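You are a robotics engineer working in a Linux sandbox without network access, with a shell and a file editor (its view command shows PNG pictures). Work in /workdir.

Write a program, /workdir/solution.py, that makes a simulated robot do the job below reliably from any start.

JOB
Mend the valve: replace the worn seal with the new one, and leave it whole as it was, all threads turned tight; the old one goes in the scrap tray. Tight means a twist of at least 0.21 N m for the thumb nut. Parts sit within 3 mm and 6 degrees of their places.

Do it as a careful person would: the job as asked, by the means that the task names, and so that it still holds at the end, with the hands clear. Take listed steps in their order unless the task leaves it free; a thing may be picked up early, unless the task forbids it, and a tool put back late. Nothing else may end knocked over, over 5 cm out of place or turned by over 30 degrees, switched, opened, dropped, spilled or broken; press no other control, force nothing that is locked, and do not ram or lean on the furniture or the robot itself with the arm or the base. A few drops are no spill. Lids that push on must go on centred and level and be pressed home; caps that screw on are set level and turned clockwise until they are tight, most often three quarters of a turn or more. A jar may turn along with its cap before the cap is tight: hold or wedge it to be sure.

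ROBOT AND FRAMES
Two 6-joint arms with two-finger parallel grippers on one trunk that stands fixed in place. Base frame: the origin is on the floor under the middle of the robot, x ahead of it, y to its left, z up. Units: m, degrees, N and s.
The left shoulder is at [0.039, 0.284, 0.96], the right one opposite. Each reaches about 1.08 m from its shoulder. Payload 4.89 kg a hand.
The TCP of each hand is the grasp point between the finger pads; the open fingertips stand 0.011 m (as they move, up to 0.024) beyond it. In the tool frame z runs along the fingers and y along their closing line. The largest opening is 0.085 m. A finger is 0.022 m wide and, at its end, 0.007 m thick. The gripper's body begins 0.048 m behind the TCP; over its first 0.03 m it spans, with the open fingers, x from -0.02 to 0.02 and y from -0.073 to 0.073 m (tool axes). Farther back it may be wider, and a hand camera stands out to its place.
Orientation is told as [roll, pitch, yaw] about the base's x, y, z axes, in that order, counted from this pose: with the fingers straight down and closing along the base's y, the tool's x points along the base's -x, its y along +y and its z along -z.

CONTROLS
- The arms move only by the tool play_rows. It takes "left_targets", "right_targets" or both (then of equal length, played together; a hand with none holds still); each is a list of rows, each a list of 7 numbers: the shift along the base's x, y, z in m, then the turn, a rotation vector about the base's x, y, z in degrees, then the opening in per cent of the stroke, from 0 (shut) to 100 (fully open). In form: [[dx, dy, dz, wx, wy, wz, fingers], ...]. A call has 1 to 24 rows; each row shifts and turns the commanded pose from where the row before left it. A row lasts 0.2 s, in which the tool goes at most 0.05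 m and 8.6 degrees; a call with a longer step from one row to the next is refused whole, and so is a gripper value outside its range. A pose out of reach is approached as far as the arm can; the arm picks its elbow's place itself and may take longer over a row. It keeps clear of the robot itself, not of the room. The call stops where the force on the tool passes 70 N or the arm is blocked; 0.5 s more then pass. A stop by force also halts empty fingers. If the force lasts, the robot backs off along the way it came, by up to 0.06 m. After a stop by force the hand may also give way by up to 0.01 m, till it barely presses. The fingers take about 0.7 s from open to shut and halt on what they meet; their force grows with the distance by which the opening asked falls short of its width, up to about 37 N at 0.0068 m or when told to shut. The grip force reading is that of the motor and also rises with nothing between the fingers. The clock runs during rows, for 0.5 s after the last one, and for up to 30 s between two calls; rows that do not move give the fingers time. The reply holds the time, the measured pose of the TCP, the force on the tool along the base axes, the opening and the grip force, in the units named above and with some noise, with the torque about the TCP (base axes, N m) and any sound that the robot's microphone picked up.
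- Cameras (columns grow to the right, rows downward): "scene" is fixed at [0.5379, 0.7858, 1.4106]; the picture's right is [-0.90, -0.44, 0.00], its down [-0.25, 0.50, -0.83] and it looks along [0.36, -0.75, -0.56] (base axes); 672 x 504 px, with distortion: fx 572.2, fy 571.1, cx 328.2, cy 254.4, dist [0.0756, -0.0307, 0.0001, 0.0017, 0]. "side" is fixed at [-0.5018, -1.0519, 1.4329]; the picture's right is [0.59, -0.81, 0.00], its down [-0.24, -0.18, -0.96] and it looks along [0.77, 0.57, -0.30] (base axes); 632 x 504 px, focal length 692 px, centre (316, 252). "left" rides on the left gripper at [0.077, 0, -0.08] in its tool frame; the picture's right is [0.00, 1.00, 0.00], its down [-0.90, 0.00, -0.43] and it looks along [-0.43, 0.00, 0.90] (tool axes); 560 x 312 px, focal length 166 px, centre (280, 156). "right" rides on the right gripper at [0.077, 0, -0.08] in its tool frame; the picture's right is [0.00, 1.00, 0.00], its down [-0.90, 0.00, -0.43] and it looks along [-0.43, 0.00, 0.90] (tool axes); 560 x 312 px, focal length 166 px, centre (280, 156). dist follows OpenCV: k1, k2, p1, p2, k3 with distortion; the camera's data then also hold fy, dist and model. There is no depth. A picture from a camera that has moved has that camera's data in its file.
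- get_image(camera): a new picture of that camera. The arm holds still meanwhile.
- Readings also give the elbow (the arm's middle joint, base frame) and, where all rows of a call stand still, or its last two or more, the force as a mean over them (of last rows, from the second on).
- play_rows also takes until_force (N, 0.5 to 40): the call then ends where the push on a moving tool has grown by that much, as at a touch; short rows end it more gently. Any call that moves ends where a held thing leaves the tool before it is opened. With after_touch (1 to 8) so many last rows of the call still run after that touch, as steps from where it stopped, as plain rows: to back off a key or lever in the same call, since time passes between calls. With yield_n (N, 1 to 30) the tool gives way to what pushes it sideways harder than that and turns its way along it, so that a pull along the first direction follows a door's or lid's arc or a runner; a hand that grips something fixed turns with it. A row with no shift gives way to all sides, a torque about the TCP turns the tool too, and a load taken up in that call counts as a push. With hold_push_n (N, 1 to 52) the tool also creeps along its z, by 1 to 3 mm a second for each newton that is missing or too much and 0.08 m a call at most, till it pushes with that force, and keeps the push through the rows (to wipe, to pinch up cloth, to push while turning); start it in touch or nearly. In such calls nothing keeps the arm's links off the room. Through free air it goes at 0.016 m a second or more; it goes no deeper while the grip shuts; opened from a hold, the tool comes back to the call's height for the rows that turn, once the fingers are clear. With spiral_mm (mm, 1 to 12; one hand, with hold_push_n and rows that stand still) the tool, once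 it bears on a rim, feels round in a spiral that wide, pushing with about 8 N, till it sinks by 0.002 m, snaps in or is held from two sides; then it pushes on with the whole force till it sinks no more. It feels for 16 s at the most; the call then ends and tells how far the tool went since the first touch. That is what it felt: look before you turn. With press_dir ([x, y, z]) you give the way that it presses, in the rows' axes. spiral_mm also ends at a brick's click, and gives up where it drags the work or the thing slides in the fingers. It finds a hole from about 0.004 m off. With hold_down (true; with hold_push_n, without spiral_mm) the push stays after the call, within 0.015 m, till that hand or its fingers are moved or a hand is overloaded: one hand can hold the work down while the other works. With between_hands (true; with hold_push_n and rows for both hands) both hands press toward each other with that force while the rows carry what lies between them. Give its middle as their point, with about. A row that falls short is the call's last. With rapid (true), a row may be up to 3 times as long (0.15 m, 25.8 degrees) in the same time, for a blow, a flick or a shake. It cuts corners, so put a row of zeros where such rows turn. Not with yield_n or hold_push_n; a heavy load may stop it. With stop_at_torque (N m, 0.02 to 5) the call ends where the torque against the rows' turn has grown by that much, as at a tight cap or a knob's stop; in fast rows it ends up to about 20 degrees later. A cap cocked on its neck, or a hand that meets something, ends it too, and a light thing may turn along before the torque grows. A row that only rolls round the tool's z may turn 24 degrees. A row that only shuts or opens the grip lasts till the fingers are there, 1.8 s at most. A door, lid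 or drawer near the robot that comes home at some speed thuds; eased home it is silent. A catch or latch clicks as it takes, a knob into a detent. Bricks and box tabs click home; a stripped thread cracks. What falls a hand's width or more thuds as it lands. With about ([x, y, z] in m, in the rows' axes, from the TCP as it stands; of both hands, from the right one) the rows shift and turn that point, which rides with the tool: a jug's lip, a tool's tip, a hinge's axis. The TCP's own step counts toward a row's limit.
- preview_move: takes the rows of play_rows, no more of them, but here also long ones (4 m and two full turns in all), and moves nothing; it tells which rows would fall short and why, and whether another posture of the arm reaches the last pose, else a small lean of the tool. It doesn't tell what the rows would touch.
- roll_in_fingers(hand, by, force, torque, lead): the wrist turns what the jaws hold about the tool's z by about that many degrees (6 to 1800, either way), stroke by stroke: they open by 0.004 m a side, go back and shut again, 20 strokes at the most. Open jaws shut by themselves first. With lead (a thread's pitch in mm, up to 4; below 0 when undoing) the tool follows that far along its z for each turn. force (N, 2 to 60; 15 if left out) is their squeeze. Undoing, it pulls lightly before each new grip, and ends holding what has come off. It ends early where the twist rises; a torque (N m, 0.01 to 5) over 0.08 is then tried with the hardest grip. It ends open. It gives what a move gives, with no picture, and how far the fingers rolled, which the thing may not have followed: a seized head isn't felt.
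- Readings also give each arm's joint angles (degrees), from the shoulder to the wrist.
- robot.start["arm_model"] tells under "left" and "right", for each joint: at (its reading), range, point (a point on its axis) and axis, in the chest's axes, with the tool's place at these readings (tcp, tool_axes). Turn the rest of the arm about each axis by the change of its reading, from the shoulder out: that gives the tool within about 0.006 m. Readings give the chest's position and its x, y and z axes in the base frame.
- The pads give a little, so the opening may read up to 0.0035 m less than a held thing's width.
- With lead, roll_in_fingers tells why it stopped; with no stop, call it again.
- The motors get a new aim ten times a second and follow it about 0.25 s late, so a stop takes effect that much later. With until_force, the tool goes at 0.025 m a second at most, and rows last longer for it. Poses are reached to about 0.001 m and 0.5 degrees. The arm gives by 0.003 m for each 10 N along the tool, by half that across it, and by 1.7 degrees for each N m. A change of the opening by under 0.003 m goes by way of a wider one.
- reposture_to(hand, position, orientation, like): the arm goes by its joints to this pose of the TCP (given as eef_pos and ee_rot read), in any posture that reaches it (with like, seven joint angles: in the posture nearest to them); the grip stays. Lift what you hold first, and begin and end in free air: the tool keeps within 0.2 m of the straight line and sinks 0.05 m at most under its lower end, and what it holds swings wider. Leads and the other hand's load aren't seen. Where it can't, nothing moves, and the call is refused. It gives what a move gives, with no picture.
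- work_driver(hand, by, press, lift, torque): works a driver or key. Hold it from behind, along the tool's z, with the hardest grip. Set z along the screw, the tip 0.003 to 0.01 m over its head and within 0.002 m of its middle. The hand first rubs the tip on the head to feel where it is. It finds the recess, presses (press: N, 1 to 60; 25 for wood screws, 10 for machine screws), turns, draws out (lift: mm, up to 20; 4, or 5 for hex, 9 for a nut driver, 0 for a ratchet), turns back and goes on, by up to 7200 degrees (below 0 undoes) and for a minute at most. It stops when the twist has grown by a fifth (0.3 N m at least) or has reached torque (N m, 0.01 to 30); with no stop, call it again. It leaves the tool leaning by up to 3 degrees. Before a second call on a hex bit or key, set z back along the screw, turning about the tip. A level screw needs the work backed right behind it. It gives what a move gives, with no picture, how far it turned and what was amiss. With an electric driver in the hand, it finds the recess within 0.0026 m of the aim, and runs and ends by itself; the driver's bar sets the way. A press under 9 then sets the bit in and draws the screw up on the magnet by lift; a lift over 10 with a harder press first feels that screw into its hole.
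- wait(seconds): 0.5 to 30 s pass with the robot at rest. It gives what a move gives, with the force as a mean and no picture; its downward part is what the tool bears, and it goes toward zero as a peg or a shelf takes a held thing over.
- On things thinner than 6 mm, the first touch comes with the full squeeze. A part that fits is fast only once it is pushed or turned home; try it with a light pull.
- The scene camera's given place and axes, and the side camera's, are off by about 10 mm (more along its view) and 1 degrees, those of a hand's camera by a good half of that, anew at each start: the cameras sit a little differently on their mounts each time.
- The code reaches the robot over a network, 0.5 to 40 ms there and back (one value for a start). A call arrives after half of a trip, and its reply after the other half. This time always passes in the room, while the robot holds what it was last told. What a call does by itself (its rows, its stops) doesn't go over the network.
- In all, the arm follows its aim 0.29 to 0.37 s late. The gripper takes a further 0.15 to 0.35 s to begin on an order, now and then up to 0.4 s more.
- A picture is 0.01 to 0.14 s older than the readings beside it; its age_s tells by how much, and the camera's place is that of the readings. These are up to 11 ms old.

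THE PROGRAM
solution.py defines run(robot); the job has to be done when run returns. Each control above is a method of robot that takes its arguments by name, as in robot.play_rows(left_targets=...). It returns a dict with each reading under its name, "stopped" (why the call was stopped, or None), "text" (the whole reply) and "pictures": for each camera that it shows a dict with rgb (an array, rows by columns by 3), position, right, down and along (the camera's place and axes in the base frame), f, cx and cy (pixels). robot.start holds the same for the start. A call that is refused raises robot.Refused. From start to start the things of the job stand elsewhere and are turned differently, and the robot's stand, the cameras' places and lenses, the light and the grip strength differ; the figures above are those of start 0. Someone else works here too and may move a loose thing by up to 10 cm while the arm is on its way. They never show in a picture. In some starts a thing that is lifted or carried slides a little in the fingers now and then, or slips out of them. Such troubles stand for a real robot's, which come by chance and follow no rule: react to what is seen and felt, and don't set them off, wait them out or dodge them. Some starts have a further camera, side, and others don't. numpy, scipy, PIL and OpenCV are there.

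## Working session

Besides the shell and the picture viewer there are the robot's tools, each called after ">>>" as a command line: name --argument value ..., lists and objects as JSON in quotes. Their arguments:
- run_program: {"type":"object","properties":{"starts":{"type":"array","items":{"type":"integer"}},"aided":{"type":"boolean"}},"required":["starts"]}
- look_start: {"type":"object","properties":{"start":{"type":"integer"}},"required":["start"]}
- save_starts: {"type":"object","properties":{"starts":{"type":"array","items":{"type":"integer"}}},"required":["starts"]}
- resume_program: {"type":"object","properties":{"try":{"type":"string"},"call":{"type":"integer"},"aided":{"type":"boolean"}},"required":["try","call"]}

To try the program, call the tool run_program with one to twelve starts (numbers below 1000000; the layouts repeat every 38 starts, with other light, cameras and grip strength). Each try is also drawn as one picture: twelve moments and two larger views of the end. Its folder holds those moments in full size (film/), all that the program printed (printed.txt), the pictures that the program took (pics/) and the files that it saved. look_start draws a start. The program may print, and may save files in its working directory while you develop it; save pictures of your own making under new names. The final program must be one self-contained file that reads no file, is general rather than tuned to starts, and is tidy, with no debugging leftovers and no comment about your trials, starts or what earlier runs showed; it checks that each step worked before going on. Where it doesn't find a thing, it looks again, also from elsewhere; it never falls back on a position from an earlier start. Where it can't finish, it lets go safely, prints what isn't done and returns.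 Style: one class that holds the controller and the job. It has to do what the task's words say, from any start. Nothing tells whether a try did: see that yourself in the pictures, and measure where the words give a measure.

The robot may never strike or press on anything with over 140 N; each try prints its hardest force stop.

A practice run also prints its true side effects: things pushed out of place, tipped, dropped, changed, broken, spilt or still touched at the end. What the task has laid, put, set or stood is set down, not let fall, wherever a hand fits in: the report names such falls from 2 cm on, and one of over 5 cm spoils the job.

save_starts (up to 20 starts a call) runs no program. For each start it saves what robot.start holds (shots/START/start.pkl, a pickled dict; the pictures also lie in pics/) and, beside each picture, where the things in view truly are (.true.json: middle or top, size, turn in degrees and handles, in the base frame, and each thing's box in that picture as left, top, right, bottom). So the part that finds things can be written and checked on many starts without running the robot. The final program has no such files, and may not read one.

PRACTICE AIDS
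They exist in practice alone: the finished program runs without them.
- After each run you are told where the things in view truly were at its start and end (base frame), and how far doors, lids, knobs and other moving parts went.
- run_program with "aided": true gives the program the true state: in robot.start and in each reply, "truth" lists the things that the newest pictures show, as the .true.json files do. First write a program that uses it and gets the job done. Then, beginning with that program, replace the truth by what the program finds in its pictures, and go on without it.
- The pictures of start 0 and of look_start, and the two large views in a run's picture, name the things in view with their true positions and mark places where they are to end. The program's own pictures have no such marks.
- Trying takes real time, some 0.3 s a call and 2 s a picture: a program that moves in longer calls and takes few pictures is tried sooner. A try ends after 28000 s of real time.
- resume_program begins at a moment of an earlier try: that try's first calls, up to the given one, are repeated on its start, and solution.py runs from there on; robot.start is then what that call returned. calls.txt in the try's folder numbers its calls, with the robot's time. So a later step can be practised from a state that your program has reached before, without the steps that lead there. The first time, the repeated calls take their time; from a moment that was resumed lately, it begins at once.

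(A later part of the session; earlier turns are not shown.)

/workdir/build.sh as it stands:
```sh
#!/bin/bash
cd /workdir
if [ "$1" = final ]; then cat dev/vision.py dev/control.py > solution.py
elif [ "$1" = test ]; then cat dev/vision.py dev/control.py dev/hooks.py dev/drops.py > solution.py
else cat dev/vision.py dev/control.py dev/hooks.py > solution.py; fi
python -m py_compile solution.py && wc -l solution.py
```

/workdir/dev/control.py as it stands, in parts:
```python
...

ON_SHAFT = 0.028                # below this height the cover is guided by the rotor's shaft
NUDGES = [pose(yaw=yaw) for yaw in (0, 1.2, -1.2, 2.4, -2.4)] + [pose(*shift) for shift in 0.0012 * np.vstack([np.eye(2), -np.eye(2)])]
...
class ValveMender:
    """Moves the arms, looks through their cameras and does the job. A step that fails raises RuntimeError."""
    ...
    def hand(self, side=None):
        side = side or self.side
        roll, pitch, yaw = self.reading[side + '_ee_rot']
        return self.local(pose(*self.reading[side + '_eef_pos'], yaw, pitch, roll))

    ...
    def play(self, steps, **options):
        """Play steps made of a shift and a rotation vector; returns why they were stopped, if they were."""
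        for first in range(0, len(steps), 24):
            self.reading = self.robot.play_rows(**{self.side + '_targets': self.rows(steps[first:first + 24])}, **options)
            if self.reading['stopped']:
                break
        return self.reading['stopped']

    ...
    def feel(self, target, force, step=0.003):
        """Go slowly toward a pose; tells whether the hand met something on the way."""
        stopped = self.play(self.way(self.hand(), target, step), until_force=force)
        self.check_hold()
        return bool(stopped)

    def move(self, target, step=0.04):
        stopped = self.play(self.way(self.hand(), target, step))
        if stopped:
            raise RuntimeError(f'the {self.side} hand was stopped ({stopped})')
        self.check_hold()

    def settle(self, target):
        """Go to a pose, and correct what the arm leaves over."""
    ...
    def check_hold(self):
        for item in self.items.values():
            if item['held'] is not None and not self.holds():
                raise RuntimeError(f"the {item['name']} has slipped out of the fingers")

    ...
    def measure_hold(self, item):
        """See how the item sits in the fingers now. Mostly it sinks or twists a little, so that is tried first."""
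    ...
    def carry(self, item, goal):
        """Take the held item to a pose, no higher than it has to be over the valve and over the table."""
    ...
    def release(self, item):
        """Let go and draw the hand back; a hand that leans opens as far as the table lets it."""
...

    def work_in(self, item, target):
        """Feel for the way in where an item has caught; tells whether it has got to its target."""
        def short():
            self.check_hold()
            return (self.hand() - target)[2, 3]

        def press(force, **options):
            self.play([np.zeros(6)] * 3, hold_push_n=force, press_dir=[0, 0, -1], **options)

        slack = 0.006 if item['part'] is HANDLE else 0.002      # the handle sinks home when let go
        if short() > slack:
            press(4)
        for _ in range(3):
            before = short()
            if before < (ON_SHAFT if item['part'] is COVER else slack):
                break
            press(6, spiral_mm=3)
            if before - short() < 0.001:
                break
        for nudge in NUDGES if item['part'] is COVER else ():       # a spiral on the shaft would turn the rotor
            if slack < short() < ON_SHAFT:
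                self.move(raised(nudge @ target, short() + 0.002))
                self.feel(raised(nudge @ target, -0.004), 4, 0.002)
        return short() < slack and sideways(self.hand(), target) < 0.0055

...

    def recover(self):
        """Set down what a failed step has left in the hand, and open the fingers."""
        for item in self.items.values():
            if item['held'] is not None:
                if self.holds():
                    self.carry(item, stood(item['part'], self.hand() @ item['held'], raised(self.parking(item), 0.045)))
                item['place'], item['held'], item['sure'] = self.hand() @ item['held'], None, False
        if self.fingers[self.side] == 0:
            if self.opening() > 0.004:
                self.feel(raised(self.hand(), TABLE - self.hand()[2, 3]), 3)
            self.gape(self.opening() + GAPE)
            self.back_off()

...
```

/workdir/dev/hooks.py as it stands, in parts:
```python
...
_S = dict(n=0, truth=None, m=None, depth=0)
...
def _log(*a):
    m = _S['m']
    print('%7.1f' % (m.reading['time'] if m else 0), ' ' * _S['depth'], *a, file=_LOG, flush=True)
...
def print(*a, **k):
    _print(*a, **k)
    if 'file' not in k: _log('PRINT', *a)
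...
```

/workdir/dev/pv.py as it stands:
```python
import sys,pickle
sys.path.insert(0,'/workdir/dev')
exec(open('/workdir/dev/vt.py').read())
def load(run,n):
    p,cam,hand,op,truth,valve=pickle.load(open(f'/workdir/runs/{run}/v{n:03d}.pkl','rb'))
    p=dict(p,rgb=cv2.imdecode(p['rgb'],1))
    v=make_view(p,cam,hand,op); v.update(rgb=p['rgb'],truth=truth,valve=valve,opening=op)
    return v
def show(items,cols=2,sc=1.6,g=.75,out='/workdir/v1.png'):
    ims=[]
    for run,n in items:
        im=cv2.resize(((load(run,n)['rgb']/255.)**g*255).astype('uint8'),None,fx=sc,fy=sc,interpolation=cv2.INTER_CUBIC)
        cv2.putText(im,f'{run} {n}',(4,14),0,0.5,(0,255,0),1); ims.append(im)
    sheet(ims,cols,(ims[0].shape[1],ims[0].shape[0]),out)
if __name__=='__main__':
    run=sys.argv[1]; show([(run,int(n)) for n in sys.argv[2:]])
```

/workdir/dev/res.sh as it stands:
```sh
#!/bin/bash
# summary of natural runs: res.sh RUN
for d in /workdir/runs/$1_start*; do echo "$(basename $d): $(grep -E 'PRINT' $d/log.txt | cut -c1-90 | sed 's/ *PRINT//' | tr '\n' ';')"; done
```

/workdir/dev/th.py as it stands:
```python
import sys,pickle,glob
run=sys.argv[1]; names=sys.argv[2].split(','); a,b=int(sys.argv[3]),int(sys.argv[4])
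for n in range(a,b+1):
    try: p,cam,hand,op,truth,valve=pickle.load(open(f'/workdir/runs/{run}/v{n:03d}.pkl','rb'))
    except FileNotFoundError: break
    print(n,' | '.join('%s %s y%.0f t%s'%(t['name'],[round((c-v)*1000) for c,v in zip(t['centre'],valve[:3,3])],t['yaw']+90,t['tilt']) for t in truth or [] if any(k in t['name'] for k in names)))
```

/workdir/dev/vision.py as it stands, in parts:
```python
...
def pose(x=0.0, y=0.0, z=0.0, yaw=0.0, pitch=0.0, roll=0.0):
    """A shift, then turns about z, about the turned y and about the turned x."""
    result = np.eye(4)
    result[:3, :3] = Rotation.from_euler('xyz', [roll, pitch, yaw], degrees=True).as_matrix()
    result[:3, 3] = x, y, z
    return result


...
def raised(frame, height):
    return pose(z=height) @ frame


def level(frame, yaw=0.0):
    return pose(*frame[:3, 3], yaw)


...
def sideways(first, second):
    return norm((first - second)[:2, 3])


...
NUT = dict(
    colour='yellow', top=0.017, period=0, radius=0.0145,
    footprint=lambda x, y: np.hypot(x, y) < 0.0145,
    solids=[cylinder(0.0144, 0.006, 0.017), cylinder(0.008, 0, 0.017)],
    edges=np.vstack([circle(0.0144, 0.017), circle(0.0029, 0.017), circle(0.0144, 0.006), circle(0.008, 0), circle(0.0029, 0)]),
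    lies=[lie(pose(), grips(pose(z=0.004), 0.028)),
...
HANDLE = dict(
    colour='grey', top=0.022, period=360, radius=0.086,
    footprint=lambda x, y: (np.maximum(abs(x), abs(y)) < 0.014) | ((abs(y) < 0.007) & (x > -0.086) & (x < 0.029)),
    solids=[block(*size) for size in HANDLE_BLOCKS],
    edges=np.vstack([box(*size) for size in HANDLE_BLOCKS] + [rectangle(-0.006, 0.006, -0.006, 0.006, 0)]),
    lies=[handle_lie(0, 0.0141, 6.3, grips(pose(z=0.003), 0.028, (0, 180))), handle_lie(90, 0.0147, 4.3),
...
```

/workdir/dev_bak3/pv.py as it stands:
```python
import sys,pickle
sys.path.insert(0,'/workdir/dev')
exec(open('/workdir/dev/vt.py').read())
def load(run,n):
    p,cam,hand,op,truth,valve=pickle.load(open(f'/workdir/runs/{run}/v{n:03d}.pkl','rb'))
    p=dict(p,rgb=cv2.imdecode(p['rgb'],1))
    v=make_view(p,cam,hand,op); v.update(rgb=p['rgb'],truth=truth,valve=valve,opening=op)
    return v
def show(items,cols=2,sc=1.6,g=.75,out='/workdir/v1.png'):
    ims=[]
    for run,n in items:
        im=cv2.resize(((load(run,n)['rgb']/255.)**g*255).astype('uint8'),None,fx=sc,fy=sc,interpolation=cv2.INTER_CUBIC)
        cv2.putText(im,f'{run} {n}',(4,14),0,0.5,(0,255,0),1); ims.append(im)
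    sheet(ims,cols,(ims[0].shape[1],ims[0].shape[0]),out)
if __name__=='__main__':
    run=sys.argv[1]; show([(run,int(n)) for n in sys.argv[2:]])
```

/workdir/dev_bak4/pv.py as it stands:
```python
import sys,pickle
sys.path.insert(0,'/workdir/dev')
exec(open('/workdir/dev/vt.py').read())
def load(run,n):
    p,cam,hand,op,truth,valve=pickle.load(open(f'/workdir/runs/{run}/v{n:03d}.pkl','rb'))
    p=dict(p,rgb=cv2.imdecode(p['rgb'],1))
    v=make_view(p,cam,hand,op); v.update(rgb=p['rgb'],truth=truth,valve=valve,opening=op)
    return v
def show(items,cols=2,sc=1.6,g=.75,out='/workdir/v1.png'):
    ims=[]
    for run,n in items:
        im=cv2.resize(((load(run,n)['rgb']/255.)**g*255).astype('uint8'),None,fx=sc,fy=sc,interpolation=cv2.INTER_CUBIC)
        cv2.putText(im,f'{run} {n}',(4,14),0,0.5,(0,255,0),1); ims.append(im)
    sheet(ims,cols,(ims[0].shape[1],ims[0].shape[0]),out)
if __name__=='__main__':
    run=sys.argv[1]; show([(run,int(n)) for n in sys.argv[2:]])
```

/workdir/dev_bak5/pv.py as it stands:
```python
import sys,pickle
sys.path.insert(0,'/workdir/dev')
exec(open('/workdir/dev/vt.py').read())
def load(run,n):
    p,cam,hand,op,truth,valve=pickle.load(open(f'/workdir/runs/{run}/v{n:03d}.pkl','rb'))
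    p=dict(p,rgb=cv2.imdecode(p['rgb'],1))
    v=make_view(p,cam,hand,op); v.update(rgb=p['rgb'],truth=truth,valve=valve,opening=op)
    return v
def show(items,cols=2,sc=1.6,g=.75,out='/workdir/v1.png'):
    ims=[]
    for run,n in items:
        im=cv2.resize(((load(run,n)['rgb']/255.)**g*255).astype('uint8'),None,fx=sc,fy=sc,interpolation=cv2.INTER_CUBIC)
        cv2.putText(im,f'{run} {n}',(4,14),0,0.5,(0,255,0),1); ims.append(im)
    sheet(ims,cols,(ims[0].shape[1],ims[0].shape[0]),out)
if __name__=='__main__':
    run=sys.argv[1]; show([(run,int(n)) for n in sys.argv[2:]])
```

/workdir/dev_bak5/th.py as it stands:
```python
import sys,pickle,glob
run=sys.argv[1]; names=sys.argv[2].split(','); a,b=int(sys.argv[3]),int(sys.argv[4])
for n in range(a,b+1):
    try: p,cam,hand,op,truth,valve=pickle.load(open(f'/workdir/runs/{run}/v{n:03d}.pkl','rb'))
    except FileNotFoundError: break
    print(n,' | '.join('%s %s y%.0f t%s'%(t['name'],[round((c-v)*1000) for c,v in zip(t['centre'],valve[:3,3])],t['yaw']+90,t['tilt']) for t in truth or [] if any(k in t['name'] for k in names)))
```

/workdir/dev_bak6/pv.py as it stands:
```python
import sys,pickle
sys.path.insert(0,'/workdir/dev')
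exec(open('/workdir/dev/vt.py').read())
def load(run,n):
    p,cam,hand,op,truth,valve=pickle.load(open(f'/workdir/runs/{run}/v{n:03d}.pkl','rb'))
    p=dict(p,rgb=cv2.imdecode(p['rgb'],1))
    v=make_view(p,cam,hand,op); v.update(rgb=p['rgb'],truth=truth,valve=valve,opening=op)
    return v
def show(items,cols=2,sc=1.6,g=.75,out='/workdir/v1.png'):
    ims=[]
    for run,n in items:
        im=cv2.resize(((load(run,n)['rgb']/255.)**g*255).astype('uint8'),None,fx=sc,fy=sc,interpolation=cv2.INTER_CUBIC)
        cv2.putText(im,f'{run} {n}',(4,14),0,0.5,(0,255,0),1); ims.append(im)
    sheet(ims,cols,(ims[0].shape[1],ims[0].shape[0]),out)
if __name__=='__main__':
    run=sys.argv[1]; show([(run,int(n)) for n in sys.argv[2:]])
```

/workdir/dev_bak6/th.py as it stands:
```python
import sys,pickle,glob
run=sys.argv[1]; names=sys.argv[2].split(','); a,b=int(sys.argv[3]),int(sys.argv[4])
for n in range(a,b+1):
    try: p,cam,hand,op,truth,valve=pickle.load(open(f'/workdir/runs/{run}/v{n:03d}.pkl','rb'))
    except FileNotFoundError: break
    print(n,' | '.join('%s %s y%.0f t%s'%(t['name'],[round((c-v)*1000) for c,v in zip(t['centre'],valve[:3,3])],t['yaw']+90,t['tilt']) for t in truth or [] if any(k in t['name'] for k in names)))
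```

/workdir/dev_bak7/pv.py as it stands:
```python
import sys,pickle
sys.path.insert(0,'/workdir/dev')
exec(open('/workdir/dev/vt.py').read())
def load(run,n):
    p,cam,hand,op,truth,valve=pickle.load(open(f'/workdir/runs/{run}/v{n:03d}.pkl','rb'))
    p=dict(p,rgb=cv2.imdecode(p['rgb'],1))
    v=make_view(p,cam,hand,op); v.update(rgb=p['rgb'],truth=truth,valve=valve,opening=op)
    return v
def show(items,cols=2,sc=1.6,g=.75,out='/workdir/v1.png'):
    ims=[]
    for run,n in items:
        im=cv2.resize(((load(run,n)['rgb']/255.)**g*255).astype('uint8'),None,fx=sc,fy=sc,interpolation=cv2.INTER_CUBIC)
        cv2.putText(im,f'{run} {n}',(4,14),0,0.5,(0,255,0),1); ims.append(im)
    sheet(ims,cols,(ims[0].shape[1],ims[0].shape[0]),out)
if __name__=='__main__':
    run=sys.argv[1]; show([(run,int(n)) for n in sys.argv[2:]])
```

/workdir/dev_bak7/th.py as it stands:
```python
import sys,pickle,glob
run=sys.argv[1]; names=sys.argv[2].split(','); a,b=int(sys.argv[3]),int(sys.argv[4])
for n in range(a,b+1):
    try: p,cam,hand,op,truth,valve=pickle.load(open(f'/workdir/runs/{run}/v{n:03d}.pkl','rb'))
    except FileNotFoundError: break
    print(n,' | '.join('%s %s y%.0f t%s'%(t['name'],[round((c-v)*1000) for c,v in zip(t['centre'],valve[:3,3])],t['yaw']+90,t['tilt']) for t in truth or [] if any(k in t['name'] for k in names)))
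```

```bash
cd /workdir && python - <<'EOF'
p='dev/control.py'; s=open(p).read()
a=s.index("    def work_in(self, item, target):"); b=s.index("    def recover(self):")
s=s[:a]+'''    def lower(self, target):
        """Feel down toward a pose until the held item bears on something; returns how far short of the pose it is."""
        before, short = np.inf, (self.hand() - target)[2, 3]
        while before - short > 0.001:
            self.feel(raised(target, max(short - 0.005, -0.004)), 4, 0.002)
            before, short = short, (self.hand() - target)[2, 3]
        return short

    def work_in(self, item, target, guided):
        """Lower an item, feeling for the way in where it catches; tells whether it has come down to where it is guided."""
        short, nudges = self.lower(target), list(NUDGES)
        if short > guided and (item['part'] is NUT or item['part'] is HANDLE):      # a spiral would twist the rotor or the seal
            self.play([np.zeros(6)] * 3, hold_push_n=6, press_dir=[0, 0, -1], spiral_mm=3)
            self.check_hold()
            short = (self.hand() - target)[2, 3]
        while short > guided and nudges:
            aim = nudges.pop(0) @ target
            self.move(raised(aim, short + 0.002))
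            before, short = short, self.lower(aim)
            if before - short > 0.004:
                nudges = list(NUDGES)
        return short < guided and sideways(self.hand(), target) < 0.0055

    def insert(self, item, goal):
        """Lower the item into its place in the valve, and let go."""
        entry = item['entry'] + (item['home'] - goal)[2, 3]
        for _ in range(3):
            self.carry(item, raised(goal, entry + 0.014))
            self.measure_hold(item)
            target = goal @ inv(item['held'])
            self.settle(raised(target, entry + 0.003))
            if self.work_in(item, target, min(entry - 0.003, 0.012)):
                self.release(item)
                item['place'] = level(item['place']) @ pose(*-goal[:3, 3]) @ goal
                return
            self.feel(raised(self.hand(), entry + 0.005 - (self.hand() - target)[2, 3]), 20, 0.005)
        raise RuntimeError(f"the {item['name']} does not go into its place")

'''+s[b:]
a=s.index("ON_SHAFT = "); b=s.index("PITCH = ")
s=s[:a]+'''NUDGES = [pose()] + [pose(size * x, size * y, 0, size * yaw) for size in (1, 2)      # tried in turn where a part catches
                     for x, y, yaw in np.vstack([np.diag([0.0012, 0.0012, 1.2]), -np.diag([0.0012, 0.0012, 1.2])])]

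'''+s[b:]
open(p,'w').write(s)
EOF
sed -n 14,26p dev/control.py; ./build.sh && python -c "
import re
src=open('dev/vision.py').read()+open('dev/control.py').read()
ns={}; exec(src,ns)
for n in ns['NUDGES']: print((n[:2,3]*1000).round(1), round(ns['yaw_of'](n),1))
"
```

```text
AISLE = 0.05                    # and on the near side of this x, clear of the instruction card
GATE = 0.21                     # beyond this y, a hand that is low over the table is clear of the valve
GAPE = 0.02                     # the fingers open this much wider than the part
STEEPEST = 66                   # the hand leans no more than this
CALIBRATION_VIEWS = [pose(z=0.2), pose(z=0.125, yaw=80), pose(0.06, z=0.12), pose(z=0.125, yaw=-80),
                     pose(z=0.13, pitch=-28), pose(z=0.14, roll=25), pose(z=0.14, roll=-25)]

NUDGES = [pose()] + [pose(size * x, size * y, 0, size * yaw) for size in (1, 2)      # tried in turn where a part catches
                     for x, y, yaw in np.vstack([np.diag([0.0012, 0.0012, 1.2]), -np.diag([0.0012, 0.0012, 1.2])])]

PITCH = 0.001                   # of the studs' thread
THREAD = 0.0062                 # a nut rises this far before it is free
SWING = 280                     # the wrist's turn in one stroke
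1479 solution.py
[0. 0.] 0.0
[1.2 0. ] 0.0
[0.  1.2] 0.0
[0. 0.] 1.2
[-1.2 -0. ] 0.0
[-0.  -1.2] 0.0
[-0. -0.] -1.2
[2.4 0. ] 0.0
[0.  2.4] 0.0
[0. 0.] 2.4
[-2.4 -0. ] 0.0
[-0.  -2.4] 0.0
[-0. -0.] -2.4
```

```bash
cd /workdir && cat > dev/offset.py <<'EOF'


# ---- dev test: spoil my own in-hand measurement so that parts catch
_rng = np.random.default_rng()
_mh, _ins = ValveMender.measure_hold, ValveMender.insert
def _insert(self, item, goal):
    _S['spoil'] = True
    try: return _ins(self, item, goal)
    finally: _S['spoil'] = False
def _measure(self, item):
    _mh(self, item)
    if _S.get('spoil'):
        _S['spoil'] = False
        a = _rng.uniform(0, 2 * np.pi); r = 0.0022
        item['held'] = pose(r * np.cos(a), r * np.sin(a)) @ item['held']
        _log('SPOILT', item['name'], np.round(2.2 * np.array([np.cos(a), np.sin(a)]), 1))
ValveMender.insert, ValveMender.measure_hold = _insert, _measure
EOF
cat dev/vision.py dev/control.py dev/hooks.py dev/offset.py > solution.py && python -m py_compile solution.py
```

```text
(no output)
```

>>> run_program --starts '[52,53,54,55,56,57]' --aided true

```text
start 52: the program ran to its end; ended at 1033 s after 637 calls; force stops 0; side effects: none; picture: runs/026_start52/film.png
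truly, at the start (base frame, m): new seal middle [0.887, 0.529, 0.75], turned -150.0 degrees; valve cover middle [0.8, 0.05, 0.854], turned -90.0 degrees; valve handle middle [0.772, 0.05, 0.886], turned -90.0 degrees; thumb nut middle [0.8, 0.13, 0.857], turned -90.0 degrees; thumb nut middle [0.8, -0.03, 0.857], turned -90.0 degrees; scrap tray top [1.09, -0.28, 0.744], turned -90.0 degrees
truly, at the end (base frame, m): new seal middle [0.8, 0.049, 0.822], turned -151.0 degrees; valve cover middle [0.8, 0.049, 0.854], turned -90.0 degrees; valve handle middle [0.772, 0.049, 0.886], turned -90.0 degrees; thumb nut middle [0.8, 0.13, 0.857], turned 169.0 degrees; thumb nut middle [0.8, -0.03, 0.857], turned 180.0 degrees; worn seal middle [1.081, -0.28, 0.754], turned -90.0 degrees; scrap tray top [1.09, -0.28, 0.744], turned -90.0 degrees
The valve is mended.
time 1032.9 pictures 60

start 53: the program ran to its end; ended at 1058 s after 704 calls; force stops 0; side effects: none; picture: runs/026_start53/film.png
truly, at the start (base frame, m): new seal middle [0.887, 0.133, 0.75], turned 127.0 degrees; valve cover middle [0.75, 0.0, 0.854], turned -90.0 degrees; valve handle middle [0.722, 0.0, 0.886], turned -90.0 degrees; thumb nut middle [0.75, 0.08, 0.857], turned -90.0 degrees; thumb nut middle [0.75, -0.08, 0.857], turned -90.0 degrees; scrap tray top [1.04, -0.33, 0.744], turned -90.0 degrees
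truly, at the end (base frame, m): new seal middle [0.75, 0.0, 0.822], turned 149.0 degrees; valve cover middle [0.751, 0.001, 0.854], turned -90.0 degrees; valve handle middle [0.722, 0.001, 0.886], turned -90.0 degrees; thumb nut middle [0.75, 0.08, 0.857], turned 175.0 degrees; thumb nut middle [0.75, -0.08, 0.857], turned -164.0 degrees; worn seal middle [1.035, -0.331, 0.754], turned -90.0 degrees; scrap tray top [1.04, -0.331, 0.744], turned -90.0 degrees
Trouble: the fingers did not close on the cover.
The valve is mended.
time 1058.4 pictures 62

start 54: the program ran to its end; ended at 1293 s after 781 calls; force stops 0; side effects: none; picture: runs/026_start54/film.png
truly, at the start (base frame, m): new seal middle [0.842, 0.25, 0.75], turned 87.0 degrees; valve cover middle [0.75, 0.0, 0.854], turned -90.0 degrees; valve handle middle [0.722, 0.0, 0.886], turned -90.0 degrees; thumb nut middle [0.75, 0.08, 0.857], turned -90.0 degrees; thumb nut middle [0.75, -0.08, 0.857], turned -90.0 degrees; scrap tray top [1.04, -0.33, 0.744], turned -90.0 degrees
truly, at the end (base frame, m): new seal middle [0.751, 0.0, 0.822], turned 90.0 degrees; valve cover middle [0.751, 0.001, 0.854], turned -90.0 degrees; valve handle middle [0.723, 0.0, 0.886], turned -90.0 degrees; thumb nut middle [0.75, 0.08, 0.857], turned 102.0 degrees; thumb nut middle [0.75, -0.08, 0.857], turned 17.0 degrees; worn seal middle [1.034, -0.331, 0.754], turned -90.0 degrees; scrap tray top [1.04, -0.33, 0.744], turned -90.0 degrees
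Trouble: the rotor has slipped out of the fingers.
Trouble: the rotor has slipped out of the fingers.
Trouble: the left hand does not get to its place.
The valve is mended.
time 1292.9 pictures 85

start 55: the program ran to its end; ended at 1179 s after 792 calls; force stops 0; side effects: none; picture: runs/026_start55/film.png
truly, at the start (base frame, m): new seal middle [0.773, 0.212, 0.75], turned 126.0 degrees; valve cover middle [0.75, -0.05, 0.854], turned -90.0 degrees; valve handle middle [0.722, -0.05, 0.886], turned -90.0 degrees; thumb nut middle [0.75, 0.03, 0.857], turned -90.0 degrees; thumb nut middle [0.75, -0.13, 0.857], turned -90.0 degrees; scrap tray top [1.04, -0.38, 0.744], turned -90.0 degrees
truly, at the end (base frame, m): new seal middle [0.751, -0.051, 0.822], turned 149.0 degrees; valve cover middle [0.751, -0.051, 0.854], turned -90.0 degrees; valve handle middle [0.722, -0.05, 0.886], turned -90.0 degrees; thumb nut middle [0.75, 0.03, 0.857], turned 101.0 degrees; thumb nut middle [0.75, -0.13, 0.857], turned 148.0 degrees; worn seal middle [1.032, -0.38, 0.754], turned -90.0 degrees; scrap tray top [1.04, -0.381, 0.744], turned -90.0 degrees
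Trouble: the fingers did not close on the cover.
Trouble: the left hand was stopped (stopped in row 4 (left hand): the held thing left the tool; the commanded pose is now the measured one).
The valve is mended.
time 1178.6 pictures 67

start 56: the program ran to its end; ended at 1027 s after 662 calls; force stops 0; side effects: none; picture: runs/026_start56/film.png
truly, at the start (base frame, m): new seal middle [0.759, 0.172, 0.75], turned -97.0 degrees; valve cover middle [0.8, -0.05, 0.854], turned -90.0 degrees; valve handle middle [0.772, -0.05, 0.886], turned -90.0 degrees; thumb nut middle [0.8, 0.03, 0.857], turned -90.0 degrees; thumb nut middle [0.8, -0.13, 0.857], turned -90.0 degrees; scrap tray top [1.09, -0.38, 0.744], turned -90.0 degrees
truly, at the end (base frame, m): new seal middle [0.801, -0.051, 0.822], turned -90.0 degrees; valve cover middle [0.801, -0.051, 0.854], turned -90.0 degrees; valve handle middle [0.774, -0.05, 0.886], turned -90.0 degrees; thumb nut middle [0.8, 0.03, 0.857], turned 150.0 degrees; thumb nut middle [0.8, -0.13, 0.857], turned 152.0 degrees; worn seal middle [1.082, -0.38, 0.754], turned -90.0 degrees; scrap tray top [1.09, -0.38, 0.744], turned -90.0 degrees
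The valve is mended.
time 1027.1 pictures 57

start 57: the program ran to its end; ended at 930 s after 598 calls; force stops 0; side effects: none; picture: runs/026_start57/film.png
truly, at the start (base frame, m): new seal middle [0.855, 0.164, 0.75], turned -168.0 degrees; valve rotor middle [0.8, -0.05, 0.855], turned -90.0 degrees; valve cover middle [0.8, -0.05, 0.854], turned -90.0 degrees; valve handle middle [0.772, -0.05, 0.886], turned -90.0 degrees; thumb nut middle [0.8, 0.03, 0.857], turned -90.0 degrees; thumb nut middle [0.8, -0.13, 0.857], turned -90.0 degrees; scrap tray top [1.09, -0.38, 0.744], turned -90.0 degrees
truly, at the end (base frame, m): valve rotor middle [0.798, -0.05, 0.855], turned -90.0 degrees; valve cover middle [0.799, -0.051, 0.854], turned -90.0 degrees; valve handle middle [0.771, -0.05, 0.886], turned -90.0 degrees; thumb nut middle [0.8, 0.03, 0.857], turned 105.0 degrees; thumb nut middle [0.8, -0.13, 0.857], turned 152.0 degrees; worn seal middle [1.085, -0.381, 0.754], turned -88.0 degrees; scrap tray top [1.09, -0.381, 0.744], turned -90.0 degrees
The valve is mended.
time 929.7 pictures 59
```

```bash
cd /workdir && python dev/t60.py 026; dev/res.sh 026; for s in 52 53 54 55 56 57; do python dev/th.py 026_start$s "new seal" 1 200 | grep seal | tail -1; done
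```

```text
new seal 6
  21 20 21 22 19 18 19 20 21 23 24 25 9 7 7 | 28 28 28 28 28 28 28 28 23 23 22 22 23 23 24 25 25 24 25 25 26 27 28 27 16 15 15 17 16 17 18 20 21 21 22 22 22 24 25 26 ^ M 1 1 | 19 18 18 18 18 -0 0 | 17 16 17 17 18 18 19 20 20 20 22 18 17 19 19 20 21 22 23 24 24 25 22 20 20 22 23 24 24 26 27 28 28 30 32 30 29 28 29 28 0 | 0 0 | 28 28 28 27 28 -0
rotor 6
  24 24 24 24 1 | 23 23 23 23 14 12 5 0 | 1 | 0 | 22 23 14 -1 | 13 13 1
cover 6
  23 23 24 24 24 24 17 13 12 11 | 35 35 34 34 34 34 34 34 34 34 3 2 2 | 50 51 51 52 51 50 34 35 35 35 24 23 23 23 23 23 23 23 23 23 23 22 22 1 1 | 35 34 34 34 34 34 34 34 34 1 | 51 49 34 34 34 34 34 34 34 23 22 23 23 23 23 12 10 8 4 0 0 | 24 24 23 23 1
nut 12
  9 9 S0 | 9 9 S0 | 7 S-1 | 9 9 S0 | 9 9 S1 | 7 S-0 | 9 9 S1 | 8 8 S-0 | 8 8 S0 | 7 S-1 | 9 9 S1 | 8 8 S0
handle 8
  18 S1 | 19 19 S1 |  | 19 19 S2 |  | 17 17 S1 | 20 20 S2 | 1 1
026_start52:  1032.9 The valve is mended.; 1032.9 time 1032.9 pictures 60;
026_start53:   615.4 Trouble: the fingers did not close on the cover.; 1058.4 The valve is mended.; 1058.4 time 1058.4 pictures 62;
026_start54:   407.9 Trouble: the rotor has slipped out of the fingers.;  608.1 Trouble: the rotor has slipped out of the fingers.; 1199.7 Trouble: the left hand does not get to its place.; 1292.9 The valve is mended.; 1292.9 time 1292.9 pictures 85;
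026_start55:   628.4 Trouble: the fingers did not close on the cover.; 1092.2 Trouble: the left hand was stopped (stopped in row 4 (left hand): the held ; 1178.6 The valve is mended.; 1178.6 time 1178.6 pictures 67;
026_start56:  1027.1 The valve is mended.; 1027.1 time 1027.1 pictures 57;
026_start57:   929.7 The valve is mended.;  929.7 time 929.7 pictures 59;
60 new seal [0, -1, -18] y-61 t0
62 new seal [0, 0, -18] y239 t0
85 new seal [1, 0, -17] y180 t0
67 new seal [1, -1, -18] y239 t0
57 new seal [1, 0, -18] y0 t0
59 new seal [-1, 0, -17] y-59 t0
```

```bash
cd /workdir && for s in 53 55; do echo == $s; grep -B12 "did not close" runs/026_start$s/log.txt | cut -c1-190; done; echo; grep -B14 -A3 "does not get to its place" runs/026_start54/log.txt | cut -c1-190
```

```text
== 53
  601.7   > pick cover 
  601.7    plan cover  GOAL grasp [   0.5 -500.5  -64.8    0.     0.     0.2] end [0. 0. 0. 0. 0. 0.] hand [ 0.   0.  35.2  0.   0.   0. ]
  603.3    play  1  r [ -2.5   0.9 135.4   0.3   0.3  -0.1] F[-0.1, 0.7, 0.7] T[-0.01, -0.06, 0.0] op 60.1/0  
  606.5    play  13  r [  -0.3 -500.9  107.9    0.3   -0.1   -0.1] F[-0.8, 0.3, -1.0] T[-0.03, -0.04, 0.01] op 60.1/0  
  607.7    play  3  r [   1.2 -500.1   10.1   -0.2   -0.2    0.5] F[0.0, -0.1, 0.4] T[0.01, 0.0, 0.0] op 60.1/0  
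  607.7    LOOK 45
  607.7    recognise blue [   0.4 -500.2  -99.3    0.1   -0.     0.3] {0: (0.88, 0.96)} n1 0.0s
  607.7    note cover   [   0.6 -500.2 -100.     0.     0.     0.2] truth yaw 0 tilt 0 err [-0.3 -0.5 -0.3] snap
  610.4    play  10 {'until_force': 8} r [   0.3 -499.4  -35.4   -0.1   -0.2   -0.1] F[0.1, -0.5, 0.8] T[0.04, -0.02, -0.02] op 60.1/0  
  612.2    play  6 {'until_force': 6} r [   1.3 -500.3  -64.2   -0.1    0.6    0.5] F[-0.7, 0.5, 0.1] T[0.03, -0.02, -0.03] op 60.1/0  
  613.8    play  1  r [   1.4 -500.3  -64.2   -0.1    0.6    0.4] F[-0.2, -0.1, -0.8] T[-0.04, -0.01, -0.01] op 0.1/32  
  615.4    play  1  r [   1.4 -500.3  -64.1   -0.1    0.6    0.4] F[-0.6, 0.4, 0.7] T[-0.03, 0.0, 0.01] op 60.1/0  
  615.4  PRINT Trouble: the fingers did not close on the cover.
== 55
  614.6    play  1  r [ -3.5   0.  136.5  -0.1  -0.2  -0.1] F[0.6, 0.9, 0.3] T[-0.03, -0.01, 0.02] op 60.5/0  
  617.8    play  13  r [   5.1 -498.4  108.9   -0.    -0.2   -0.1] F[-0.2, -0.5, 0.2] T[0.0, 0.03, -0.02] op 60.5/0  
  619.2    play  3  r [  -0.1 -501.8   10.8   -0.1   -0.2   -0.1] F[0.5, -0.6, -0.2] T[-0.01, 0.0, -0.02] op 60.5/0  
  619.2    LOOK 44
  619.2    recognise blue [   1.6 -499.7  -99.3    0.1   -0.1   -0. ] {0: (0.81, 0.97)} n1 0.0s
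  619.2    note cover   [   1.9 -499.6 -100.     0.     0.    -0.1] truth yaw 0 tilt 0 err [-0.5  0.1 -0.2] snap
  620.1    play  1  r [   1.6 -499.8   11.    -0.1    0.3   -0.1] F[-0.2, -0.8, 0.1] T[-0.04, 0.04, 0.02] op 60.5/0  
  622.7    play  10 {'until_force': 8} r [   2.3 -498.6  -37.8   -0.1    0.3    0.4] F[1.4, -0.6, 0.9] T[-0.02, -0.03, 0.0] op 60.5/0  
  624.6    play  6 {'until_force': 6} r [   1.1 -499.5  -64.3   -0.1   -0.1   -0.1] F[-0.4, 0.2, 0.1] T[0.02, -0.02, -0.01] op 60.5/0  
  625.4    play  1  r [   1.5 -499.6  -64.1    0.3   -0.2   -0.1] F[-0.5, 0.3, 0.8] T[0.0, -0.01, -0.03] op 60.5/0  
  626.8    play  1  r [   1.4 -499.6  -64.1    0.4   -0.2   -0.1] F[-1.4, 0.8, -0.2] T[-0.04, 0.01, 0.03] op 0.0/28  
  628.4    play  1  r [   1.4 -499.6  -64.1    0.4   -0.2   -0.1] F[-0.2, 0.4, -0.6] T[-0.03, 0.01, -0.01] op 60.3/0  
  628.4  PRINT Trouble: the fingers did not close on the cover.

 1188.4    play  3 {'until_force': 20} l [ -0.4 319.8 -60.9  -0.3  -6.2   0.6] F[-0.8, 0.5, -0.6] T[0.01, 0.01, 0.0] op 27.9/44  
 1188.4   > insert handle 
 1189.3    play  1  l [  0.7 319.8 -29.6  -0.3  -6.2   0.6] F[-0.3, 1.0, -0.5] T[0.02, 0.0, 0.04] op 27.9/44  
 1190.5    play  3  l [ -2.1 208.6 -29.6   0.4  -2.1  -0.1] F[0.2, 0.0, 0.9] T[0.03, 0.03, 0.0] op 27.9/44  
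 1191.5    play  1  l [ -0.7 210.  -30.2  -0.4  -1.9   0.1] F[0.5, -0.6, 0.2] T[-0.08, 0.08, 0.06] op 27.9/44  
 1192.9    play  4  l [ -1.1 209.6  95.5  -0.2  -2.1   0. ] F[0.5, 0.5, -0.2] T[-0.02, 0.02, 0.02] op 27.9/44  
 1194.8    play  6  l [-0.4  1.4 97.  -0.1 -2.2  0. ] F[-0.8, 1.3, 1.1] T[0.03, 0.0, 0.02] op 27.9/44  
 1195.6    play  1  l [-0.6  1.1 96.6  0.1 -1.8  0. ] F[-1.4, 0.1, 8.0] T[0.05, 0.09, 0.0] op 27.9/43  
 1195.6     LOOK 79
 1195.6    measure_hold handle held [  4.8   0.1 -34.6   0.  -30.7  -0. ] [(0.66, 0.94), (0.63, 0.95), (0.53, 0.88), (0.51, -1), 32] truth centre [-24.9   1.2  55.6] yaw 0 tilt 27
 1195.6    SPOILT handle [2.1 0.8]
 1198.0    play  5  l [ 9.   0.4 86.2 -0.1 20.6  0.1] F[7.6, 1.5, 1.4] T[0.03, -0.24, 0.05] op 27.9/44  ['left hand out of reach, approached as far as the arm can: row 5 (row 5: joint 3 at i
 1198.8    play  2  l [ 9.1  0.8 86.2 -0.6 20.9  0.1] F[9.3, -0.7, 1.1] T[-0.02, -0.38, 0.0] op 27.9/44  ['left hand out of reach, approached as far as the arm can: row 1 (row 1: joint 3 at 
 1199.7    play  2  l [ 9.   0.8 86.2 -0.4 20.9  0.2] F[11.7, -1.0, 1.5] T[0.05, -0.37, 0.01] op 27.9/44  ['left hand out of reach, approached as far as the arm can: row 1 (row 1: joint 3 at
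 1199.7  PRINT Trouble: the left hand does not get to its place.
 1200.5  play  1  l [ 2.7  1.6 95.2 -0.4 21.7  0.2] F[0.0, 0.8, -0.9] T[0.0, -0.02, 0.0] op 27.9/44  ['left hand out of reach, approached as far as the arm can: row 1 (row 1: joint 3 at its 
 1201.4  play  1  l [  4.1   1.8 102.6  -0.8  21.1   0.2] F[-0.6, -0.5, -0.4] T[-0.01, 0.0, 0.0] op 27.9/44  ['left hand out of reach, approached as far as the arm can: row 1 (row 1: joint 3
 1203.2  play  6  l [  6.6 209.9 112.4  -0.4  20.7   0.2] F[-0.6, -0.4, -0.9] T[-0.03, 0.02, -0.01] op 27.9/44  
```

```bash
cd /workdir && for s in 53 55; do echo == $s; grep -A40 "did not close" runs/026_start$s/log.txt | grep -E "note|LOOK|search" | head -6 | cut -c1-150; done; grep -A60 "held thing left" runs/026_start55/log.txt | grep -E "note|PRINT|held thing" | cut -c1-150 | head; grep -A50 "rotor has slipped" runs/026_start54/log.txt | grep -E "note|PRINT" | cut -c1-150 | head -12
```

```text
== 53
  615.4   > search cover
  618.4    LOOK 46
  622.0     LOOK 47
  627.0     LOOK 48
  627.0     note cover   [  13.7 -562.  -100.     0.     0.    -0.1] truth yaw 0 tilt 0 err [-0.3 -0.3 -0.3] snap
  660.7    LOOK 49
== 55
  628.4   > search cover
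  631.3    LOOK 45
  635.6     LOOK 46
  641.4     LOOK 47
  641.4     note cover   [  92.7 -528.5 -100.     0.     0.    -1.2] truth yaw -1 tilt 0 err [ 0.2  0.  -0.2] snap
  678.3    LOOK 48
 1092.2    play  4  l [ -1.6 207.2  93.8  -0.2  -1.8  -0.2] F[0.6, -0.1, -0.1] T[-0.01, 0.0, 0.01] op 0.2/30 STOP stopped in row 4 (left hand): the he
 1092.2  PRINT Trouble: the left hand was stopped (stopped in row 4 (left hand): the held thing left the tool; the commanded pose is now the measured 
 1124.1    note handle   [-12.1 202.5 -98.5  -0.6  -6.3 -10.7] truth yaw -12 tilt 6 err [0.  0.5 0.3] snap
 1147.0    note handle   [-12.2 202.2 -98.5  -0.6  -6.3 -11.5] truth yaw -12 tilt 6 err [-0.1  0.1  0.3] snap
  407.9  PRINT Trouble: the rotor has slipped out of the fingers.
  608.1  PRINT Trouble: the rotor has slipped out of the fingers.
  624.7     note rotor   [  -6.  -310.3 -100.     0.     0.    29. ] truth yaw 0 tilt 0 err [ 0.5 -0.7 -0.3] snap
  640.9    note worn seal   [  0.4   0.6 -28.    0.    0.    0.2] truth yaw 0 tilt 0 err [ 0.4  0.2 -0.3] snap
```

```bash
cd /workdir && awk '$1>395 && $1<645' runs/026_start54/log.txt | grep -vE " play " | cut -c1-170 | head -70; python dev/th.py 026_start54 rotor 28 56
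```

```text
  398.4    LOOK 30
  398.4    recognise white [  1.2   0.1 -23.8   0.5   0.2  -4.5] {0: (0.85, 0.97)} n1 0.0s
  398.4    note rotor   [  1.2  -0.7 -23.    0.    0.   -3.8] truth yaw 0 tilt 0 err [ 1.2 -1.1 -0.3] snap
  407.1   > set_down rotor 
  407.9  PRINT Trouble: the rotor has slipped out of the fingers.
  411.2  > take_off rotor
  411.2   > search rotor
  414.0    LOOK 31
  414.0    recognise white [-17.7   0.5  28.3  -0.3  -0.8  -0.4] {0: (0.79, 0.79)} n222 3.9s
  414.0    > inspect rotor 
  420.2     LOOK 32
  422.9     LOOK 33
  422.9     recognise white None {1: (0.56, 0.92), 0: (0.47, -1)} n159 5.3s
  422.9    > inspect rotor 
  438.9     LOOK 34
  444.1     LOOK 35
  444.1     recognise white None {0: (0.5, -1), 1: (0.35, -1)} n159 4.2s
  444.1    > inspect rotor 
  459.9     LOOK 36
  465.3     LOOK 37
  465.3     recognise white None {0: (0.43, -1), 1: (0.36, -1)} n159 4.1s
  479.1    LOOK 38
  479.1    recognise white [-32.4   0.4  47.3  -0.1  -0.3  59.2] {0: (0.76, 0.82)} n222 4.9s
  479.1    > inspect rotor 
  486.3     LOOK 39
  489.0     LOOK 40
  489.0     recognise white None {1: (0.57, 0.9), 0: (0.51, -1)} n159 5.4s
  489.0    > inspect rotor 
  504.7     LOOK 41
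  509.9     LOOK 42
  509.9     recognise white None {0: (0.46, -1), 1: (0.3, -1)} n39 1.7s
  520.7    LOOK 43
  520.7    recognise white [-18.2  28.8  32.7   0.2   0.1  78.4] {0: (0.67, 0.79)} n234 5.7s
  520.7    > inspect rotor 
  528.8     LOOK 44
  531.4     LOOK 45
  531.4     recognise white None {1: (0.54, -1), 0: (0.47, -1)} n159 5.8s
  531.4    > inspect rotor 
  548.4     LOOK 46
  553.6     LOOK 47
  553.6     recognise white None {1: (0.41, -1), 0: (0.31, -1)} n33 1.1s
  565.6    LOOK 48
  565.6    recognise white [  2.4   3.9 -27.3  -0.3  -0.6  75.2] {0: (0.84, 0.98)} n240 4.4s
  565.6    > inspect rotor 
  573.2     LOOK 49
  577.6     LOOK 50
  577.6     recognise white [  0.6   0.8 -23.1  -0.7   0.4  80.3] {0: (0.67, 0.95), 1: (0.61, 0.95)} n159 5.1s
  577.6     note rotor   [  0.8   0.9 -23.    0.    0.   82.6] truth yaw -4 tilt 0 err [ 0.8  0.5 -0.3] snap
  577.6   > pick rotor 
  577.6    plan rotor  GOAL grasp [ 0.8  0.9 60.9  0.   0.  -7.4] end [   0. -320. -100.    0.    0.    0.] hand [   0.  -320.   -16.1    0.     0.     0. ]
  592.9    LOOK 51
  592.9    recognise white [  0.8   0.  -24.1   0.1  -0.   -2.5] {0: (0.87, 0.97)} n1 0.0s
  592.9    note rotor   [  0.5  -0.1 -23.    0.    0.    1. ] truth yaw -4 tilt 0 err [ 0.6 -0.5 -0.3] snap
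  592.9    plan rotor  GOAL grasp [ 0.5 -0.1 60.9  0.   0.   1. ] end [   0. -320. -100.    0.    0.    0.] hand [   0.  -320.   -16.1    0.     0.     0. ]
  594.1    LOOK 52
  594.1    recognise white [  0.5   0.2 -23.9  -0.3   0.1  -3.4] {0: (0.87, 0.98)} n1 0.0s
  594.1    note rotor   [  0.5   0.7 -23.    0.    0.   -0.9] truth yaw -4 tilt 0 err [ 0.6  0.3 -0.3] snap
  602.0   > set_down rotor 
  608.1  PRINT Trouble: the rotor has slipped out of the fingers.
  611.2  > take_off rotor
  611.2   > search rotor
  614.1    LOOK 53
  614.1    recognise white [  -5.  -309.8 -100.2    1.    -0.5   -1. ] {0: (0.85, 0.99)} n120 2.0s
  614.1    > inspect rotor 
  619.6     LOOK 54
  624.7     LOOK 55
  624.7     recognise white [  -6.  -310.4  -99.6    1.4    1.2   29. ] {0: (0.74, 0.98), 1: (0.72, 0.95)} n51 1.9s
  624.7     note rotor   [  -6.  -310.3 -100.     0.     0.    29. ] truth yaw 0 tilt 0 err [ 0.5 -0.7 -0.3] snap
  624.7  > scrap 
  635.5   LOOK 56
28 
29 
30 valve rotor [0, 0, 15] y0 t0
31 valve rotor [0, 0, 15] y-3 t0
32 valve rotor [0, 0, 15] y-3 t0
33 valve rotor [0, 0, 15] y-3 t0
34 valve rotor [0, 0, 15] y-3 t0
35 valve rotor [0, 0, 15] y-3 t0
36 valve rotor [0, 0, 14] y-3 t0
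37 valve rotor [0, 0, 15] y-4 t0
38 valve rotor [0, 0, 15] y-4 t0
39 valve rotor [0, 0, 15] y-4 t0
40 valve rotor [0, 0, 15] y-4 t0
41 valve rotor [0, 0, 15] y-4 t0
42 valve rotor [0, 0, 15] y-4 t0
43 valve rotor [0, 0, 15] y-4 t0
44 valve rotor [0, 0, 15] y-4 t0
45 valve rotor [0, 0, 15] y-4 t0
46 valve rotor [0, 0, 15] y-4 t0
47 valve rotor [0, 0, 15] y-4 t0
48 valve rotor [0, 0, 15] y-4 t0
49 valve rotor [0, 0, 15] y-4 t0
50 valve rotor [0, 0, 15] y-4 t0
51 valve rotor [0, 0, 15] y-4 t0
52 valve rotor [0, 0, 15] y-4 t0
53 valve rotor [-7, -310, -63] y0 t0
54 valve rotor [-7, -310, -63] y0 t0
55 valve rotor [-7, -310, -63] y0 t0
56 valve rotor [-7, -310, -63] y0 t0
```

```bash
cd /workdir && cat dev/t54.py | head -40; cat dev/ev.py | head -50
```

```text
exec(open('/workdir/dev/ev.py').read())
import time
np.set_printoptions(precision=0,suppress=True,linewidth=200)
CZ={'cover':.0145,'rotor':.0375,'worn seal':.01,'new seal':.01}
def pairs(pattern):
    for f in sorted(glob.glob(f'/workdir/runs/{pattern}/log.txt')):
        name=None
        for l in open(f):
            m=re.search(r'> inspect (.*?) *$',l)
            if m: name,ns=m.group(1),[]
            m=re.search(r'LOOK (\d+)',l)
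            if m and name:
                ns.append(int(m.group(1)))
                if len(ns)==2:
                    yield f.split('/')[-2],ns,name
                    name=None
def case(run,ns,name):
    views=[load(run,n) for n in ns]
    H=[v['hand'] for v in views]; mid=(H[0][:3,3]+H[1][:3,3])/2
    ax=H[0][:3,2]+H[1][:3,2]; ax/=norm(ax)
    c=mid-ax*(.11/ax[2]); 
    if np.hypot(c[0],abs(c[1])-.04)<.17 and c[2]<-.02: c[1]-=.04*np.sign(c[1])
    T=[t for v in views for t in v['truth'] or [] if t['name']==NAMES[name]]
    t=((inv(views[0]['valve'])@pose(*T[0]['centre']))[:3,3],T[0]['tilt']) if T else (None,None)
    return views,c,t
def starts_of(views,part,c):
    by_valve=np.hypot(*c[:2])<.17
    return guesses(part,patches(views,part,c,.05,[TABLE,*(LEDGES if by_valve else ())],3))+tumbled(views,part,np.array([c[0],c[1],max(c[2],TABLE+.03)]))
def run_all(names,patterns,limit=3):
    seen={}
    for pat in patterns:
        for run,ns,name in pairs(pat):
            if name not in names: continue
            views,c,(tc,tilt)=case(run,ns,name); part=parts()[name]
            near=tc is not None and norm((tc-c)[:2])<.08
            key=(run,name,near,None if tc is None else tuple(tc.round(2)))
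            seen[key]=seen.get(key,0)+1
            if seen[key]>limit: continue
            t=time.process_time(); F=recognise(views,part,starts_of(views,part,c),LOOSE,.56); t=time.process_time()-t
            if F:
# events of the v3 logs (runs >= 016), with the true pose in the valve frame
import re
exec(open('/workdir/dev/pv.py').read().split("if __name__")[0])
NAMES = {'handle': 'valve handle', 'left nut': 'thumb nut', 'right nut': 'thumb nut', 'cover': 'valve cover', 'rotor': 'valve rotor', 'worn seal': 'worn seal', 'new seal': 'new seal'}
def parts(): return {'handle':HANDLE,'left nut':NUT,'right nut':NUT,'cover':COVER,'rotor':ROTOR,'worn seal':WORN_SEAL,'new seal':NEW_SEAL}
def T6(s):
    g=np.array(s.split(),float); g[:3]/=1000; return twist(g)
def events(pattern,kind):
    for f in sorted(glob.glob(f'/workdir/runs/{pattern}/log.txt')):
        n=0
        for l in open(f):
            m=re.search(r'LOOK (\d+)',l)
            if m: n=int(m.group(1))
            m=re.search(kind+r' (handle|left nut|right nut|cover|rotor|worn seal|new seal) +(?:held )?\[(.*?)\](.*)',l)
            if m: yield f.split('/')[-2],n,m.group(1),T6(m.group(2)),m.group(3)
def true_pose(v,name,near):
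    c=[t for t in v['truth'] or [] if t['name']==NAMES[name]]
    if not c: return None,None
    L=inv(v['valve']); t=min(c,key=lambda t:distance(L@pose(*t['centre']),near))
    P=pose(*t['centre'][:2],t['foot_top_z'][0],t['yaw']+90)
    if name=='handle': P=pose(*t['centre'],t['yaw']+90,-t['tilt'])@pose(.0285,0,-.013)
    return L@P,t['tilt']
```

```bash
cd /workdir && python dev/pv.py 026_start54 31 32 33 48
```

```text
(no output)
```

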